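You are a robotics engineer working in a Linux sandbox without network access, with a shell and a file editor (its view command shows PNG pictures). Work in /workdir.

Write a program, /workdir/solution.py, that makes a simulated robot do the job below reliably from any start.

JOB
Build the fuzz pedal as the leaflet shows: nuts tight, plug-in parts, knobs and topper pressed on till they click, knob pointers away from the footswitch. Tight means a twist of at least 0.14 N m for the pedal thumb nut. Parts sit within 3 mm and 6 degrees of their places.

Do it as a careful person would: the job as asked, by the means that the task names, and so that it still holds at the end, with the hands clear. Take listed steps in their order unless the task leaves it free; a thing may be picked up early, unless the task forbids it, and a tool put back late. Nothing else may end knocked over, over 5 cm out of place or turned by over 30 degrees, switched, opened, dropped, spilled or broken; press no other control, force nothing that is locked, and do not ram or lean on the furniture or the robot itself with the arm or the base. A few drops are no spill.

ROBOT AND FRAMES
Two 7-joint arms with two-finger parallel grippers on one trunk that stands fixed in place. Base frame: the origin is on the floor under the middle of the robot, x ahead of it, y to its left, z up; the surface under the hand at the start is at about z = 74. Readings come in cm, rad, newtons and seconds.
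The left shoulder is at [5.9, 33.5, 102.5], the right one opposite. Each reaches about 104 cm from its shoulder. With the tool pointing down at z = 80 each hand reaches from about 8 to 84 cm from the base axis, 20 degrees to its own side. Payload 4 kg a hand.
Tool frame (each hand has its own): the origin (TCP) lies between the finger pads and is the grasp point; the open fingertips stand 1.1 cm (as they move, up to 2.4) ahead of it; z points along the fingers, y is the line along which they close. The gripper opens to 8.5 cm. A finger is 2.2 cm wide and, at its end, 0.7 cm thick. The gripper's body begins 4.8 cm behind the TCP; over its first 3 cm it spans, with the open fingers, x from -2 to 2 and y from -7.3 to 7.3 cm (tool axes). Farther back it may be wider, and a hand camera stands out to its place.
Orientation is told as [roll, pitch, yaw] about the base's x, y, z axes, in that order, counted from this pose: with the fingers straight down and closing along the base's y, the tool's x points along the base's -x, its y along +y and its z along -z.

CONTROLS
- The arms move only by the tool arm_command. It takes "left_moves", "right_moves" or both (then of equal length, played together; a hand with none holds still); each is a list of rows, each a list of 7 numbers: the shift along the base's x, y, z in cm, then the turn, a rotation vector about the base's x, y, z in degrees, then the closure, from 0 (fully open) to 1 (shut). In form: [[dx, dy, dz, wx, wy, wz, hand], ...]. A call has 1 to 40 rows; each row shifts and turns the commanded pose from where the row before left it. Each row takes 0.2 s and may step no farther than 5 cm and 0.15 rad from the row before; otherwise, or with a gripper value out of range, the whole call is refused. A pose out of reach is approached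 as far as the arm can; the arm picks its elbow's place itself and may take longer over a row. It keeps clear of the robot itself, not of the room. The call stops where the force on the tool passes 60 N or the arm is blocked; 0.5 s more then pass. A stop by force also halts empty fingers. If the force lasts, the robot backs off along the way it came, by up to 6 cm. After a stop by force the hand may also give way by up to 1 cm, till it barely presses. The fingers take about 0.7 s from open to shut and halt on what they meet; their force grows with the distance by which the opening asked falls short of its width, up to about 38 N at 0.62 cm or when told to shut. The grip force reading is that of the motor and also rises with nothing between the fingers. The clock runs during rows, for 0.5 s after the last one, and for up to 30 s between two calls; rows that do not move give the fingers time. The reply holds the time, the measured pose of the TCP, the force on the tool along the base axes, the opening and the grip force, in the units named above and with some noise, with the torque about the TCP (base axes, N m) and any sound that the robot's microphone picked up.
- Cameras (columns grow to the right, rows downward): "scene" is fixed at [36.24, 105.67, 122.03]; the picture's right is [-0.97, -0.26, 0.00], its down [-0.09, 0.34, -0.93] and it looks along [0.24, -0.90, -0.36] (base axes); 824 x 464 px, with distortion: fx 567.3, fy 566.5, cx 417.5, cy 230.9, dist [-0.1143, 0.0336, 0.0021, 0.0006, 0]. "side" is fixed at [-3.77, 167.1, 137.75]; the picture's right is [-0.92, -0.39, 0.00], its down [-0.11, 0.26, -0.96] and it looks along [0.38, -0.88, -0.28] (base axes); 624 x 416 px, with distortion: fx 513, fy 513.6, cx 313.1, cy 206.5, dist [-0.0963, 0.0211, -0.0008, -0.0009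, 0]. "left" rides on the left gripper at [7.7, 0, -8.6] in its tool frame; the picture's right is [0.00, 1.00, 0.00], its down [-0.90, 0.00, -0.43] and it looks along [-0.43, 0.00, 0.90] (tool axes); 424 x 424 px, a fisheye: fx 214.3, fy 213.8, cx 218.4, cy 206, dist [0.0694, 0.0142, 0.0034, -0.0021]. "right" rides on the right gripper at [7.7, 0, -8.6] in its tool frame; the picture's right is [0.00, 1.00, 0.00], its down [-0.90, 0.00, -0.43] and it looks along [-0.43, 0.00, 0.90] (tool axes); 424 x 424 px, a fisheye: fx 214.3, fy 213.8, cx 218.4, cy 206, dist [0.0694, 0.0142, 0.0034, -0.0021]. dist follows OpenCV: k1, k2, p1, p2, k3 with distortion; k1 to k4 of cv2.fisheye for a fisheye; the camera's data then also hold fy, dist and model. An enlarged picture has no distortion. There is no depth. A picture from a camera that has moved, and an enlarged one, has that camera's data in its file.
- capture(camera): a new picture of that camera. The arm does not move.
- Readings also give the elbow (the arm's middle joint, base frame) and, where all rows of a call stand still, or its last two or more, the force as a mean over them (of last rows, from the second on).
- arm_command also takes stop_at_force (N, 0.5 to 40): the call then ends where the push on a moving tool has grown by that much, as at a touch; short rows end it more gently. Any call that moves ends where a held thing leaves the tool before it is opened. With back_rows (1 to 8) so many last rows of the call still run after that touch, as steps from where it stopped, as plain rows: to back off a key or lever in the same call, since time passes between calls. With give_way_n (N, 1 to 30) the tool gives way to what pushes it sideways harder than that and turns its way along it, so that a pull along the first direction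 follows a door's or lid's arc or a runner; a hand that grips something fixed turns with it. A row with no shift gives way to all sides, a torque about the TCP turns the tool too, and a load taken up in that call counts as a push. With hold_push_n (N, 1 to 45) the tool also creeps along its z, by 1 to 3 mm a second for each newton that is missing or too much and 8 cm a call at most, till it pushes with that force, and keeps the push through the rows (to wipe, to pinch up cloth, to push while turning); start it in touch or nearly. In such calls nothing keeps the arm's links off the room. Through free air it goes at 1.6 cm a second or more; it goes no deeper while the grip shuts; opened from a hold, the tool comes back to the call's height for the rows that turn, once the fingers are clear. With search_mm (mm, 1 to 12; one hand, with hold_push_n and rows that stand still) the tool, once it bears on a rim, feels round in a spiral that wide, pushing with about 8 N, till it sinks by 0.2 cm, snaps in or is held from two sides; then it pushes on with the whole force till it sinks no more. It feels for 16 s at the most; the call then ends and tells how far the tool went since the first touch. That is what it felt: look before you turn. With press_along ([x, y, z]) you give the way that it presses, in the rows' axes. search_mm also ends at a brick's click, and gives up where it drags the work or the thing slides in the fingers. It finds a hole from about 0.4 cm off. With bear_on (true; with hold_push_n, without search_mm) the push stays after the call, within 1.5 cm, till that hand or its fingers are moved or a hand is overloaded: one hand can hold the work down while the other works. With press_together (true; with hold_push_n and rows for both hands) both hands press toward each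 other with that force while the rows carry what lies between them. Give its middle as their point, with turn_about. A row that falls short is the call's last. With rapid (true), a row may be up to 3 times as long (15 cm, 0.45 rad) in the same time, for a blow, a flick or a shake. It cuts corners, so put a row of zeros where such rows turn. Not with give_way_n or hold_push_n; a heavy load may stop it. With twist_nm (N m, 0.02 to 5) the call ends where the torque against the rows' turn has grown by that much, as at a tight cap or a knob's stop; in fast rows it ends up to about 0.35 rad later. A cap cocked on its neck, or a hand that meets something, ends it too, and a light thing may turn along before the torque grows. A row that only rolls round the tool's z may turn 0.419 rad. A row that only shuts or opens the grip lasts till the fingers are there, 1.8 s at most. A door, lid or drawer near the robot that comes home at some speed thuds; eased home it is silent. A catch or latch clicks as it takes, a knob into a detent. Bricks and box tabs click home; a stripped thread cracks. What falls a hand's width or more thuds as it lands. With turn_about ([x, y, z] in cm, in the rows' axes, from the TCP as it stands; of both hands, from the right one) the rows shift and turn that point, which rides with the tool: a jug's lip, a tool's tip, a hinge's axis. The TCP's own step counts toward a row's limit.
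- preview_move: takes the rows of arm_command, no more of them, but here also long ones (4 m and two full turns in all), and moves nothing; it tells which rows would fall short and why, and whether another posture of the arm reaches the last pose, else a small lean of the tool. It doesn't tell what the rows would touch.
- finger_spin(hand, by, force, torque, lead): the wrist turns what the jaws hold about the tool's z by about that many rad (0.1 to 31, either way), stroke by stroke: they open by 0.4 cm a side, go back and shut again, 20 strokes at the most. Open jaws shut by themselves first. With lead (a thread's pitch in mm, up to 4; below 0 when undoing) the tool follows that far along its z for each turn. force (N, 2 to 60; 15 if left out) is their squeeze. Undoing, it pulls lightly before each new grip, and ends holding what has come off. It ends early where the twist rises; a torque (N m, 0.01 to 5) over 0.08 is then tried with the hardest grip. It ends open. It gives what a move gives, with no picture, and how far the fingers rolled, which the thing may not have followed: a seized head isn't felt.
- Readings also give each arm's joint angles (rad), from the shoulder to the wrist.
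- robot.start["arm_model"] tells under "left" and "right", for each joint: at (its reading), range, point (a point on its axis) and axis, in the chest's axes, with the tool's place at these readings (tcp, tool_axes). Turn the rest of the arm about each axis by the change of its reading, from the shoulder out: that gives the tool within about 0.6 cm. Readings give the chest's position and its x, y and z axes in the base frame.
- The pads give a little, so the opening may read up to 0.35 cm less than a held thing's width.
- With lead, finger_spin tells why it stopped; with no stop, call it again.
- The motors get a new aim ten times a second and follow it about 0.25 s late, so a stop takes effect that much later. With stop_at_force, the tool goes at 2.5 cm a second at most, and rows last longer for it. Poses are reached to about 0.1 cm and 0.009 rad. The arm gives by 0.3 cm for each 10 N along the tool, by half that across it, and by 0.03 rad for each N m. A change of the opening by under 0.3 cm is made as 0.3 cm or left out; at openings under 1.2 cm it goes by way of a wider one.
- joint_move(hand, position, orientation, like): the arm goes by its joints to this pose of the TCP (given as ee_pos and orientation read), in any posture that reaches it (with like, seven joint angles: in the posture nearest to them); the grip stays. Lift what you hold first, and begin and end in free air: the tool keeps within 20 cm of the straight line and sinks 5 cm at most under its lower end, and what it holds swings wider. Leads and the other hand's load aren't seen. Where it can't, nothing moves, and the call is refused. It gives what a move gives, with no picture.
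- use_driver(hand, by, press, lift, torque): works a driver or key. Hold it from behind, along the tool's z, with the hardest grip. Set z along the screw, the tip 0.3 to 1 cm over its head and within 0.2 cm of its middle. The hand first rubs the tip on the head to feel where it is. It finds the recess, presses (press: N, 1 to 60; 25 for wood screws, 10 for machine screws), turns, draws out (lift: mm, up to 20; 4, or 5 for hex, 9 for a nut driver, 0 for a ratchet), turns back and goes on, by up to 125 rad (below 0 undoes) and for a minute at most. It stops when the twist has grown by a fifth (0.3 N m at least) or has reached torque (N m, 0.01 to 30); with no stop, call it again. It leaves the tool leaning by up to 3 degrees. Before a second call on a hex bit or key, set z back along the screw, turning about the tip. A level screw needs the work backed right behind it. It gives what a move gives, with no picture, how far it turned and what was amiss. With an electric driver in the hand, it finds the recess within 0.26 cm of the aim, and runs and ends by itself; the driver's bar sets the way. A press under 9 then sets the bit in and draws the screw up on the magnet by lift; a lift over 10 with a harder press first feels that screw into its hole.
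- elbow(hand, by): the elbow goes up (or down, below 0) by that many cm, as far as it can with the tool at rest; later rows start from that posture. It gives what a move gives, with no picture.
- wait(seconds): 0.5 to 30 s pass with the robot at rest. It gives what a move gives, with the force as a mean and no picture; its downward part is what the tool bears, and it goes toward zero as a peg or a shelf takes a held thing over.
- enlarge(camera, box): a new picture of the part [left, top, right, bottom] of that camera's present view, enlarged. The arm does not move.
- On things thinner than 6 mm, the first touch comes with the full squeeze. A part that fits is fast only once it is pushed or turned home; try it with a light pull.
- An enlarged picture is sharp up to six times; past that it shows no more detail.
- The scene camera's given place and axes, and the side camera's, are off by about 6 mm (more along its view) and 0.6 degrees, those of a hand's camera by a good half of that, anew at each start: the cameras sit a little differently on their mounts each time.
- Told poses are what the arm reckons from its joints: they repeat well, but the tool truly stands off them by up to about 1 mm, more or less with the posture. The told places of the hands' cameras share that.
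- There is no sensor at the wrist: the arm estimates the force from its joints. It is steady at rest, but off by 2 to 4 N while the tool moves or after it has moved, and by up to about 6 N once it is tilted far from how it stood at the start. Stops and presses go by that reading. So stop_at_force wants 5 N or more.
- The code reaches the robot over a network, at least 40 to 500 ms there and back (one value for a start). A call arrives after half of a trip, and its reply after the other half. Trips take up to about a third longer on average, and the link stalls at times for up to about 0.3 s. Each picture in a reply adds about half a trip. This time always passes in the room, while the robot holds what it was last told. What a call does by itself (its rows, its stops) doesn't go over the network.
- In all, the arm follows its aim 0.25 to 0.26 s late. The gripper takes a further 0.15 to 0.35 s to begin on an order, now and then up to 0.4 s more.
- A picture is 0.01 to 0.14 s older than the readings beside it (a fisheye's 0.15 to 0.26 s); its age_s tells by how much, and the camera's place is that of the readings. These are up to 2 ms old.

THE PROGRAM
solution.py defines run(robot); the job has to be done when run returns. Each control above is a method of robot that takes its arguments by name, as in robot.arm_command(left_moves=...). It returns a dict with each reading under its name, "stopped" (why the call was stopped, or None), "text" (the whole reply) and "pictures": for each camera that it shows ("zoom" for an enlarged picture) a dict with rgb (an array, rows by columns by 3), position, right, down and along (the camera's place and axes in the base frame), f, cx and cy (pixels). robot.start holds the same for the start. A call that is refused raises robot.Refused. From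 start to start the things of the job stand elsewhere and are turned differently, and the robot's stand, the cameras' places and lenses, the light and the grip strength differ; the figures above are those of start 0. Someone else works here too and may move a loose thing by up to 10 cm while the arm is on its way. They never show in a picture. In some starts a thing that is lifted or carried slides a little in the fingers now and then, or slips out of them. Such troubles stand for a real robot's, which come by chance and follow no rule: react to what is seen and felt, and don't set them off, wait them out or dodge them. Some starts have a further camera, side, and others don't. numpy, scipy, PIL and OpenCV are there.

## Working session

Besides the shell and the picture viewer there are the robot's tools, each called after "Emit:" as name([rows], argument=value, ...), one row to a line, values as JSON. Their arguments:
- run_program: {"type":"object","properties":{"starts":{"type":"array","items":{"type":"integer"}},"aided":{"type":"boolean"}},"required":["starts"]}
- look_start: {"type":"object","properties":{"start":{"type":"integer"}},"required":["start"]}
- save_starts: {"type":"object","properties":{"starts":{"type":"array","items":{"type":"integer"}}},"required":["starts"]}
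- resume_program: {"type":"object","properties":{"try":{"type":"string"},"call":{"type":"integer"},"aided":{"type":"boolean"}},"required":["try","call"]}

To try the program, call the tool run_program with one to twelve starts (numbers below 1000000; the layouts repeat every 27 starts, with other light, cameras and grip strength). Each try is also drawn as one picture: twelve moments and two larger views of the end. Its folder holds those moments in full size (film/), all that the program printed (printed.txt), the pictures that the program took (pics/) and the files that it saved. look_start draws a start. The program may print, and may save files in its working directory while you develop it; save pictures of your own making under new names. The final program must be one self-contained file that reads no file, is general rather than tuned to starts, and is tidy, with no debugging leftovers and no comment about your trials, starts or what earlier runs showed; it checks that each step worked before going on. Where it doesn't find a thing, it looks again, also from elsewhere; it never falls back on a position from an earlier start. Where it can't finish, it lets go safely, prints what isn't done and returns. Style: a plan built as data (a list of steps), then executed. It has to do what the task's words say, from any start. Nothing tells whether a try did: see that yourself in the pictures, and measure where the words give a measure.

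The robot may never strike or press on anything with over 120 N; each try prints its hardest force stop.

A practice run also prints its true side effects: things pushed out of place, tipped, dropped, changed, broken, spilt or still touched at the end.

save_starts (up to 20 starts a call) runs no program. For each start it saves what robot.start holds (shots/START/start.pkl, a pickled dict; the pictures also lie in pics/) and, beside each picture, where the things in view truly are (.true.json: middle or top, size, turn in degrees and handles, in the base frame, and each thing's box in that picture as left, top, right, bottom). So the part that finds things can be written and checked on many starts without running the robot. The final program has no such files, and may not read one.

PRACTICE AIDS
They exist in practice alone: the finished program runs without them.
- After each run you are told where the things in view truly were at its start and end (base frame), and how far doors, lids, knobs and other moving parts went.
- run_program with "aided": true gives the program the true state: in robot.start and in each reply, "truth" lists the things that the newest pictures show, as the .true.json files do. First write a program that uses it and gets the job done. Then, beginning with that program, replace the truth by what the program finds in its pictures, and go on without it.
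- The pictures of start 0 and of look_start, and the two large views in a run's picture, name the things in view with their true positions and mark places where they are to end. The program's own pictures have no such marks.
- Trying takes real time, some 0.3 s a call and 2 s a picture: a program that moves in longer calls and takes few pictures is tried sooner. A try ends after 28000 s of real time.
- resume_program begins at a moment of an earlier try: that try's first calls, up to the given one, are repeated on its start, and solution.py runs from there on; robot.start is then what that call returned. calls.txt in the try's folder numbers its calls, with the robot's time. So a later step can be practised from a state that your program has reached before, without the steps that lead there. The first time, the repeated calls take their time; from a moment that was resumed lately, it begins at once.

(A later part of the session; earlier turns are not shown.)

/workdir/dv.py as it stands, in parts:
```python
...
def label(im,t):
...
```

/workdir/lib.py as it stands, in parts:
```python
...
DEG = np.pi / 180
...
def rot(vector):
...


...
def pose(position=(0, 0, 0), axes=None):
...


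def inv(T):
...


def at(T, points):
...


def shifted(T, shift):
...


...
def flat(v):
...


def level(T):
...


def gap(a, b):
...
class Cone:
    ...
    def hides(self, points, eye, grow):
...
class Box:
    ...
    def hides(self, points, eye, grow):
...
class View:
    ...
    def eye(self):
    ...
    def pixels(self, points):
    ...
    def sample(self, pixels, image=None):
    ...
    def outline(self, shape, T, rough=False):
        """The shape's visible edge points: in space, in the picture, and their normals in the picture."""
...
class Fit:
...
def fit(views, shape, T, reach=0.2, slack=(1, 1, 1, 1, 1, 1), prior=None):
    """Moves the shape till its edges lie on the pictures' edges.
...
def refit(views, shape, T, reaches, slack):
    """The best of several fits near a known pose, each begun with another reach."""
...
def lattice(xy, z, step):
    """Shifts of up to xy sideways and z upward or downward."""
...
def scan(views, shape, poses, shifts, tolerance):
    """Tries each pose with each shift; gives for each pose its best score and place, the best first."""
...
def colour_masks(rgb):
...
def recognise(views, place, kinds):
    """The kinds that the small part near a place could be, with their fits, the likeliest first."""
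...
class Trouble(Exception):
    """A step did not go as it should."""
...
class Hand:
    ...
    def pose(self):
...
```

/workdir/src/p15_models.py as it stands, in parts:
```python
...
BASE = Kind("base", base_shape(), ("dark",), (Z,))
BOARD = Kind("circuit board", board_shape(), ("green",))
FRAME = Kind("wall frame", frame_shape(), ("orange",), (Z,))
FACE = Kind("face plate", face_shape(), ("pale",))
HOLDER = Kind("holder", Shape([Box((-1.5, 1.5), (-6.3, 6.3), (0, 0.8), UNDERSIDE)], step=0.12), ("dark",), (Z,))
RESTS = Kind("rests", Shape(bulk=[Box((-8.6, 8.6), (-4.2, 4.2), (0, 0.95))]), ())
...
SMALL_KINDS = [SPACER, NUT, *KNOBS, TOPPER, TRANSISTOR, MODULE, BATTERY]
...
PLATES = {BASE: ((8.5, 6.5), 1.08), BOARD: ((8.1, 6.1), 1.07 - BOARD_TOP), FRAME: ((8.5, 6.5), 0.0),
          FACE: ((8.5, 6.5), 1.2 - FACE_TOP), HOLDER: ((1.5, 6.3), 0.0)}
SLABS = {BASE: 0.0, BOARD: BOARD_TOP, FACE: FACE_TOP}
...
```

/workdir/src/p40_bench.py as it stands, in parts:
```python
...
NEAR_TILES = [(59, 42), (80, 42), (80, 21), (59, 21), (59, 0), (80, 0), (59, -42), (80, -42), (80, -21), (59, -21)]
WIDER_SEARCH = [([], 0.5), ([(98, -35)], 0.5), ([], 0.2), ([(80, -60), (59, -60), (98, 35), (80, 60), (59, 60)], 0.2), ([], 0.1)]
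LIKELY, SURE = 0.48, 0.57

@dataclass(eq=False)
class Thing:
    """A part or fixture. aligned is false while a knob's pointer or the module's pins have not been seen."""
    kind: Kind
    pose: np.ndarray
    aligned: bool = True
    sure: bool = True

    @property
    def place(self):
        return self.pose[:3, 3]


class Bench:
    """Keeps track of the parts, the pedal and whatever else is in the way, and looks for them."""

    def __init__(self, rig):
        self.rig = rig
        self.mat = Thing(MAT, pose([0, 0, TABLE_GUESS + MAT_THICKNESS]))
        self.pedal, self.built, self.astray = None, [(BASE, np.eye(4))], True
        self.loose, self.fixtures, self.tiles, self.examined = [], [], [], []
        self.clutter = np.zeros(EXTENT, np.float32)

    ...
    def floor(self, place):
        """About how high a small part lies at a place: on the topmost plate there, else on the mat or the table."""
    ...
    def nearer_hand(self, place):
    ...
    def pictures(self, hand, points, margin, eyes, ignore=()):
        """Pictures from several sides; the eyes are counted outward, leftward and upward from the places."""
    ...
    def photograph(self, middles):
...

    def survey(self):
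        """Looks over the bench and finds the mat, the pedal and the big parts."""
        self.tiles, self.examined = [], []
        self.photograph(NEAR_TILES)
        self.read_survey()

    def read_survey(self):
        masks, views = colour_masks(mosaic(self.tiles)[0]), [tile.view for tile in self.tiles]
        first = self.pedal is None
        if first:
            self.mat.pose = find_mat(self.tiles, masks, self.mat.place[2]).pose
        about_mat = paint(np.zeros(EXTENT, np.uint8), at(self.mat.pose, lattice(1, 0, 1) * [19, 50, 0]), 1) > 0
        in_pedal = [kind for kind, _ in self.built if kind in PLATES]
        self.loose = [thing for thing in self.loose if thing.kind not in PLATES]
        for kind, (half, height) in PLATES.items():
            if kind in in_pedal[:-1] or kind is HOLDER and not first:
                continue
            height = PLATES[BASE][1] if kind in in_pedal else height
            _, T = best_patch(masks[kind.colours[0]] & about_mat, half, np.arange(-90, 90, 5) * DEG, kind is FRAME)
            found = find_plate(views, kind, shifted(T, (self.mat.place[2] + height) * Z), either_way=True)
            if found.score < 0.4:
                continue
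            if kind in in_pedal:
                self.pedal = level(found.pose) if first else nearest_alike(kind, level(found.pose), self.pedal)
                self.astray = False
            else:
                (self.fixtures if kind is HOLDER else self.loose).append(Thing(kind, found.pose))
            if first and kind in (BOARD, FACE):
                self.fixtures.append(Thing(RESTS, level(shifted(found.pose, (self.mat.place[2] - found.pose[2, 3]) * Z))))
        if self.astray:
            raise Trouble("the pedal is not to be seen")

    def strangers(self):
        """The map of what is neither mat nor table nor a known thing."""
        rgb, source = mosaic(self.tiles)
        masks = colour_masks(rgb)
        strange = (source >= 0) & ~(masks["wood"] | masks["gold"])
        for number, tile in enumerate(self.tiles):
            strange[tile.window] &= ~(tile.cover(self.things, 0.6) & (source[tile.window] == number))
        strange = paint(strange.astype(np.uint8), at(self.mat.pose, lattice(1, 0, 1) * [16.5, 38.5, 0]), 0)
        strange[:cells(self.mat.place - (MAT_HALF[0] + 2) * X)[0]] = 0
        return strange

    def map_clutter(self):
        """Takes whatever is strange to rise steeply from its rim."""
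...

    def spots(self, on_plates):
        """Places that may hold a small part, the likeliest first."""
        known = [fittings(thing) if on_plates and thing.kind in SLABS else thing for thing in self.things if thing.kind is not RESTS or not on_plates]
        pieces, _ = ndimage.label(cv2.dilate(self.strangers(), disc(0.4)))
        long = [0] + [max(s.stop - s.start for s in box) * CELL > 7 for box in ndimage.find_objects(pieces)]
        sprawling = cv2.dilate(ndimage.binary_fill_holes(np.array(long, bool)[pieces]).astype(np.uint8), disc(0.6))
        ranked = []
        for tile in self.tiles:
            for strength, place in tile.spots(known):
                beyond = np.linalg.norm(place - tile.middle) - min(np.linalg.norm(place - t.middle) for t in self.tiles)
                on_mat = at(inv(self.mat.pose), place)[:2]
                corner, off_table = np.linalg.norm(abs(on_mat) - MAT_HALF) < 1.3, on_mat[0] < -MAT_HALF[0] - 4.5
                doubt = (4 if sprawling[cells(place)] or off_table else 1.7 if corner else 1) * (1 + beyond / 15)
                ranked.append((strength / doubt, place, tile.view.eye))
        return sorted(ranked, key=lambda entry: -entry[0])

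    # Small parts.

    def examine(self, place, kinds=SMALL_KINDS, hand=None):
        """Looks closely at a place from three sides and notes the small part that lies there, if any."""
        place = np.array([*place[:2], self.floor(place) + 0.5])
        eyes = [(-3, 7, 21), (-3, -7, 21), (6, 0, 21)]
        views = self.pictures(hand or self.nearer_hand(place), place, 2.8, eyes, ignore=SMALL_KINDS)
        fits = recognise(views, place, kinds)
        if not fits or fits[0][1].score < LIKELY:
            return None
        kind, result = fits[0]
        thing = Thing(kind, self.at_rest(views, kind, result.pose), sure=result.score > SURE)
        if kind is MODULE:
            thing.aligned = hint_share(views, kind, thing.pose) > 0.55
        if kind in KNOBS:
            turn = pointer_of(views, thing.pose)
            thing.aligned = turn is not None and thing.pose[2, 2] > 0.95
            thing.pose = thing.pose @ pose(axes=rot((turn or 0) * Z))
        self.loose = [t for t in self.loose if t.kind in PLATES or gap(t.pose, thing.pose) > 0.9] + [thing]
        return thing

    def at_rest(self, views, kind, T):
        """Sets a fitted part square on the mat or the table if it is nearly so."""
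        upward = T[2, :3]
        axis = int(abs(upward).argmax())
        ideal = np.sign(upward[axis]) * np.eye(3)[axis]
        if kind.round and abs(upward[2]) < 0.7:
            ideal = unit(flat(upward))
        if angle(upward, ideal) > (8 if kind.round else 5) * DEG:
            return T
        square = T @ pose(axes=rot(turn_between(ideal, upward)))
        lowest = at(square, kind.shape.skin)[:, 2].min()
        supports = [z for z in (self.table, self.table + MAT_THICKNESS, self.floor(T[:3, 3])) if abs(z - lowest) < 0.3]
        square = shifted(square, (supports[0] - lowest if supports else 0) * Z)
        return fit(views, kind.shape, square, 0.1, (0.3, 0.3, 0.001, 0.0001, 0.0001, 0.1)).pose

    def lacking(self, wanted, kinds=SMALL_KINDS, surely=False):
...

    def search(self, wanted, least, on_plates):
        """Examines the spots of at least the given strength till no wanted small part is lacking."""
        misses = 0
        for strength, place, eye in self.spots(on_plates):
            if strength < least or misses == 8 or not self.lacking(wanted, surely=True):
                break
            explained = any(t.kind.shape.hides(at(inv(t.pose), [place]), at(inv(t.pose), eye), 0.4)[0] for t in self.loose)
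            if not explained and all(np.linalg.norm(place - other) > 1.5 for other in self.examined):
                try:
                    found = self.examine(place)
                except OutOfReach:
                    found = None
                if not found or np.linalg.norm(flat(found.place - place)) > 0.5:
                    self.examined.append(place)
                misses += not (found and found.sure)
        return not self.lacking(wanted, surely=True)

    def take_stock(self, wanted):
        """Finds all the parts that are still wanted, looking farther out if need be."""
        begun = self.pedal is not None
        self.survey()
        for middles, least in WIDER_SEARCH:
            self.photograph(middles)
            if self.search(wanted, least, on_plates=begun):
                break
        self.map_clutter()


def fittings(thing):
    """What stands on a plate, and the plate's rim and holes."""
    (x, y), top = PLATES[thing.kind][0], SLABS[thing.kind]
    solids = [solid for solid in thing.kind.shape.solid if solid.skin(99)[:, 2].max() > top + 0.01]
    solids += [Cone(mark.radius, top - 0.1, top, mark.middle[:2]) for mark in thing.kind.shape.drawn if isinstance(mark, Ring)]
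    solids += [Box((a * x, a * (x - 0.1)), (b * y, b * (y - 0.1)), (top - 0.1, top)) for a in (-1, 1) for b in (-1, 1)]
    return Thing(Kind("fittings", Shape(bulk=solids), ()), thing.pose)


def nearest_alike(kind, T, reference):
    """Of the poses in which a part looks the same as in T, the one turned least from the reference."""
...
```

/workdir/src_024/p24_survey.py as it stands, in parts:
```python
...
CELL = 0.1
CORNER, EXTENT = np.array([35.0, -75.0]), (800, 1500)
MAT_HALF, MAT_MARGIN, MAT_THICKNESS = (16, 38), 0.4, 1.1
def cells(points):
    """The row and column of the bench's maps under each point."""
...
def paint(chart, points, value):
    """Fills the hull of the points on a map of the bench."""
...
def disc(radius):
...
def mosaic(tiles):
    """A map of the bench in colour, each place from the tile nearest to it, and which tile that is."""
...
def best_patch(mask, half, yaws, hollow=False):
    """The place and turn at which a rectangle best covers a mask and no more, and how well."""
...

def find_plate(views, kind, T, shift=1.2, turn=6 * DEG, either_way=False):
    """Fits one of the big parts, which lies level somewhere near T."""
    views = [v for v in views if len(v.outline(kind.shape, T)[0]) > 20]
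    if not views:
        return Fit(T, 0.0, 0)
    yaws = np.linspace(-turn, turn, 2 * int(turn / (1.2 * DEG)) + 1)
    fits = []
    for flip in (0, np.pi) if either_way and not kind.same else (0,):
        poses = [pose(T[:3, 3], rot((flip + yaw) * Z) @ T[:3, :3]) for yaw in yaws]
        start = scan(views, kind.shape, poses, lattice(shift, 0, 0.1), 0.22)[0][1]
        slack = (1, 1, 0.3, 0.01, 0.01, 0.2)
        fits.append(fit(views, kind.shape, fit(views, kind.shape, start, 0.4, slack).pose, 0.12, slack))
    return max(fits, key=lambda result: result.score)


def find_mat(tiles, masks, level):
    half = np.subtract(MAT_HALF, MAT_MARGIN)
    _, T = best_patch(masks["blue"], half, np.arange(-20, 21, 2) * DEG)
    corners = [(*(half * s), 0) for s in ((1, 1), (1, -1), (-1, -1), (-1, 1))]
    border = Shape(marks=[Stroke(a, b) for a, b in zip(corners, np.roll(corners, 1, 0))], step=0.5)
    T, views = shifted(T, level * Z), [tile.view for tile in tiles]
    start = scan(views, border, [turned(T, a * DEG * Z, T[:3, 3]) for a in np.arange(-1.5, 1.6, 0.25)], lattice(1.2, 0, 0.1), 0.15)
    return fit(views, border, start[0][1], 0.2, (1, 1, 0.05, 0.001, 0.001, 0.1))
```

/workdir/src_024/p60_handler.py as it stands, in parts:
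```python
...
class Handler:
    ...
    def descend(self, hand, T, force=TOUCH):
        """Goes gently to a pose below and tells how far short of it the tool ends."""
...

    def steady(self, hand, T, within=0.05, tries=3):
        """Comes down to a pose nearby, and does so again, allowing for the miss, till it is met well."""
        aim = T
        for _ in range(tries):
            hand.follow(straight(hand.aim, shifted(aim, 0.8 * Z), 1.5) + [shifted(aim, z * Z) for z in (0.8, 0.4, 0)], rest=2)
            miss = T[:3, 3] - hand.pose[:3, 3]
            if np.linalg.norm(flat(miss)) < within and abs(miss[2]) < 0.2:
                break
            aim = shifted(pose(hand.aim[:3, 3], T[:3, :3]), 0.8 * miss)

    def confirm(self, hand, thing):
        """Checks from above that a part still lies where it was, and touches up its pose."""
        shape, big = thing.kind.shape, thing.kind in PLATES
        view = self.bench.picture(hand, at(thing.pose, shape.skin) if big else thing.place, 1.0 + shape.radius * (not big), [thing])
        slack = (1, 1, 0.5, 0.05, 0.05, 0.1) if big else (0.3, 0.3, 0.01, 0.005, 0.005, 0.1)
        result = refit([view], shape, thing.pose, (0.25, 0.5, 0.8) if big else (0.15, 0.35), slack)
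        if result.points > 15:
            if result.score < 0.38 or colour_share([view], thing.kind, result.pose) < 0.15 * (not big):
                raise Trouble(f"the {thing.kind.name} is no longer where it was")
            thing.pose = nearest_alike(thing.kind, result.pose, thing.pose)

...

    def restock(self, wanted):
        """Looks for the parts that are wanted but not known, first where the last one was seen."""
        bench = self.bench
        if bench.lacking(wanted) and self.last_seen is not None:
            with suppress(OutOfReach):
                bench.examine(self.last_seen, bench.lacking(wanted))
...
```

```bash
cd /workdir && python3 - <<'E'
def sub(f,a,b,n=1):
    s=open(f).read();assert s.count(a)>=1,(f,a);open(f,'w').write(s.replace(a,b) if n==0 else s.replace(a,b,n))
def between(f,a,b,new):
    s=open(f).read();i=s.index(a);j=s.index(b,i);open(f,'w').write(s[:i]+new+s[j:])
B='src/p40_bench.py'
sub(B,'''class Bench:
''','''@dataclass(eq=False)
class Spot:
    """A place in a survey picture that may hold a small part, with the share of each colour there."""
    strength: float
    place: np.ndarray
    eye: np.ndarray
    colours: dict

    def promise(self, kinds):
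        share = max(sum(self.colours[colour] for colour in kind.colours) if kind.colours else 1 for kind in kinds)
        return self.strength * min(1, 0.4 + 4 * share)


class Bench:
''')
sub(B,'[(BASE, np.eye(4))], True','[(BASE, np.eye(4))], False')
between(B,'    def survey(self):','    def strangers','''    def survey(self):
        """Looks over the bench and finds the mat, the pedal and the big parts."""
        self.tiles, self.examined = [], []
        self.photograph(NEAR_TILES)
        masks, first = colour_masks(mosaic(self.tiles)[0]), self.pedal is None
        if first:
            self.mat.pose, self.fixtures = find_mat(self.tiles, masks, self.mat.place[2]).pose, []
        about_mat = paint(np.zeros(EXTENT, np.uint8), at(self.mat.pose, lattice(1, 0, 1) * [19, 50, 0]), 1) > 0
        *covered, topmost = (kind for kind, _ in self.built if kind in PLATES)
        self.loose = [thing for thing in self.loose if thing.kind not in PLATES]
        for kind in PLATES:
            if kind not in covered and (first or kind is not HOLDER):
                T = self.find_big(kind, masks[kind.colours[0]] & about_mat, PLATES[BASE if kind is topmost else kind][1])
                if T is not None and kind is topmost:
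                    self.pedal, self.astray = level(T) if first else nearest_alike(kind, level(T), self.pedal), False
                elif T is not None:
                    (self.fixtures if kind is HOLDER else self.loose).append(Thing(kind, T))
                    if first and kind in (BOARD, FACE):
                        self.fixtures.append(Thing(RESTS, level(shifted(T, (self.mat.place[2] - T[2, 3]) * Z))))
        if self.astray or self.pedal is None:
            raise Trouble("the pedal is not to be seen")

    def find_big(self, kind, mask, height):
        """The pose of a big part of the mask's colour, or None; it is looked at closely unless it lies as usual."""
        cover, T = best_patch(mask, PLATES[kind][0], np.arange(-90, 90, 5) * DEG, kind is FRAME)
        T = shifted(T, (self.mat.place[2] + height) * Z)
        found = find_plate([tile.view for tile in self.tiles], kind, T)
        if found.score < 0.55 and cover > 0.2 and kind not in (BASE, HOLDER):
            middle = np.array([*T[:2, 3], self.mat.place[2] + 2])
            views = self.pictures(self.nearer_hand(middle), middle, 13, [(-3, 8, 30), (-3, -8, 30), (5, 0, 30)], list(PLATES))
            found = max(found, find_tipped_plate(views, kind, T, middle), key=lambda result: result.score)
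        return found.pose if found.score > 0.4 else None

''')
between(B,'    def spots(self, on_plates):','    # Small parts.','''    def spots(self, on_plates):
        """Places that may hold a small part; those on or beside other things, or off the table, count for less."""
        known = [fittings(t) if on_plates and t.kind in SLABS else t for t in self.things if t.kind is not RESTS or not on_plates]
        strange = ndimage.binary_fill_holes(cv2.dilate(self.strangers(), disc(0.4)))
        pieces, _ = ndimage.label(strange)
        long = np.array([False] + [max(s.stop - s.start for s in box) * CELL > 7 for box in ndimage.find_objects(pieces)])[pieces]
        broad = long & (cv2.morphologyEx(strange.astype(np.uint8), cv2.MORPH_OPEN, disc(2.6)) > 0)
        found = []
        for tile in self.tiles:
            for strength, place in tile.spots(known):
                beyond = np.linalg.norm(place - tile.middle) - min(np.linalg.norm(place - t.middle) for t in self.tiles)
                on_mat = at(inv(self.mat.pose), place)[:2]
                corner, off_table = np.linalg.norm(abs(on_mat) - MAT_HALF) < 1.3, on_mat[0] < -MAT_HALF[0] - 4.5
                doubt = 4 if broad[cells(place)] or off_table else 1.6 if corner or long[cells(place)] else 1
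                around = colour_masks(tile.view.sample(tile.view.pixels(place + lattice(0.6, 0, 0.1)), tile.view.rgb))
                found.append(Spot(strength / doubt / (1 + beyond / 15), place, tile.view.eye,
                                  {colour: mask.mean() for colour, mask in around.items()}))
        return found

''')
between(B,'    def examine(self','        kind, result = fits[0]','''    def examine(self, place, kinds=SMALL_KINDS, hand=None, height=None):
        """Looks closely at a place from three sides and notes the small part that lies there, if any."""
        place = np.array([*place[:2], height or self.floor(place) + 0.5])
        eyes = [(-3, 7, 21), (-3, -7, 21), (6, 0, 21)]
        views = self.pictures(hand or self.nearer_hand(place), place, 2.8, eyes, ignore=SMALL_KINDS)
        fits = recognise(views, place, kinds)
        if not fits or fits[0][1].score < LIKELY or not self.has_room(fits[0][1].pose):
            return None
''')
sub(B,'''    def at_rest(self''','''    def has_room(self, T):
        """Whether a loose part can be at a pose: not sunk into a plate, nor where a part is built in."""
        return T[2, 3] > self.floor(T[:3, 3]) - 0.5 and all(t.kind in PLATES or gap(t.pose, T) > 0.9 for t in self.in_pedal)

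    def at_rest(self''')
between(B,'    def search(self','def fittings','''    def search(self, wanted, least, on_plates):
        """Examines the spots of at least the given promise till no wanted small part is lacking."""
        spots, misses = self.spots(on_plates), 0
        while (lacking := self.lacking(wanted, surely=True)) and spots and misses < 8:
            spot = max(spots, key=lambda each: each.promise(lacking))
            if spot.promise(lacking) < least:
                break
            spots.remove(spot)
            explained = any(t.kind.shape.hides(at(inv(t.pose), [spot.place]), at(inv(t.pose), spot.eye), 0.4)[0] for t in self.loose)
            if not explained and all(np.linalg.norm(spot.place - other) > 1.5 for other in self.examined):
                found = None
                with suppress(OutOfReach):
                    found = self.examine(spot.place)
                if not found or np.linalg.norm(flat(found.place - spot.place)) > 0.5:
                    self.examined.append(spot.place)
                misses += not (found and found.sure)
        return not lacking

    def take_stock(self, wanted):
        """Finds the parts that are wanted, looking farther out if need be."""
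        begun = self.pedal is not None
        self.survey()
        for middles, least in WIDER_SEARCH:
            self.photograph(middles)
            if self.search(wanted, least, on_plates=begun):
                break
        self.map_clutter()


''')
S='src/p24_survey.py'
between(S,'def find_plate(','def find_mat','''def find_plate(views, kind, T):
    """Fits one of the big parts, which lies level somewhere near T, perhaps the other way round."""
    views = [v for v in views if len(v.outline(kind.shape, T)[0]) > 20]
    fits = [Fit(T, 0.0, 0)]
    for flip in [] if not views else [0] if kind.same else [0, np.pi]:
        poses = [pose(T[:3, 3], rot((flip + yaw) * Z) @ T[:3, :3]) for yaw in np.linspace(-6, 6, 11) * DEG]
        start = scan(views, kind.shape, poses, lattice(1.2, 0, 0.1), 0.22)[0][1]
        slack = (1, 1, 0.3, 0.01, 0.01, 0.2)
        fits.append(fit(views, kind.shape, fit(views, kind.shape, start, 0.4, slack).pose, 0.12, slack))
    return max(fits, key=lambda result: result.score)


def find_tipped_plate(views, kind, T, middle):
    """Fits one of the big parts, turned much as in T, that may lie tipped and at any height near middle."""
    yaws = np.add.outer([0] if kind.same else [0, 180], [-8, -4, 0, 4, 8]).ravel() * DEG
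    turns = [rot(lean * DEG) @ rot(yaw * Z) @ T[:3, :3] for lean in lattice(27, 0, 9) for yaw in yaws]
    found = scan(views, kind.shape, [pose(middle - R @ (SLABS.get(kind, 2) * Z), R) for R in turns], lattice(2.8, 3.5, 0.35), 0.45)
    slack = (2, 2, 2, 0.5, 0.5, 0.5)
    fits = [refit(views, kind.shape, fit(views, kind.shape, start, 0.9, slack).pose, (0.25, 0.5), slack) for _, start in found[:8]]
    return max(fits, key=lambda result: result.score)


''')
H='src/p60_handler.py'
sub(H,'result.score < 0.38 or','result.score < (0.38 if big else 0.25) or')
sub(H,'''    def steady(self''','''    def sink(self, hand, T):
        """Goes gently straight down to the height of a pose."""
        return self.descend(hand, shifted(hand.aim, (T[2, 3] - hand.aim[2, 3]) * Z))

    def steady(self''')
s=open(H).read();i=s.index('    def restock');open(H,'w').write(s[:i].rstrip()+'\n')
E
cat src/p70_builder.py | sed -n 1,5p; grep -n "read_survey\|either_way" *.py src/*.py | grep -v "^lib\|^solution" | head
```

```text
# ---------------------------------------------------------------------------- building the pedal

NUT_PITCH_MM, NUT_TORQUE = 0.8, 0.2
t16.py:11:  B.read_survey();print([(t.kind.name,t.place.round(2)) for t in B.things],round(time.time()-t0,1))
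```

```bash
cd /workdir && ls && wc -l src/*.py
```

```text
anch.pkl
build.py
d1.py
d2.py
dv.py
e1.py
e2.py
e3.py
e4.py
e5.py
explib.py
full.py
fv.py
g.py
kin.py
lg.py
lib.py
m1.py
m2.py
m3.py
m4.py
m5.py
mem.txt
mk.py
mkres.py
mounts.pkl
mx.py
off.py
pics
pr.py
r1.py
r2.py
rec.py
rect.py
ref.pkl
runs
shots
solution.py
src
src_024
start0
sv.py
t1.py
t10.py
t11.py
t12.py
t13.py
t14.py
t15.py
t16.py
t17.py
t18.py
t19.py
t2.py
t20.py
t21.py
t22.py
t23.py
t24.py
t25.py
t26.py
t27.py
t28.py
t29.py
t3.py
t30.py
t4.py
t5.py
t6.py
t7.py
t8.py
t9.py
tile.py
tl.py
truth.py
    97 src/p00_head.py
   145 src/p10_shapes.py
   165 src/p15_models.py
   177 src/p20_fit.py
   113 src/p22_recognise.py
   125 src/p24_survey.py
   237 src/p30_hands.py
   270 src/p40_bench.py
   274 src/p50_grasps.py
   155 src/p60_handler.py
   361 src/p70_builder.py
  2119 total
```

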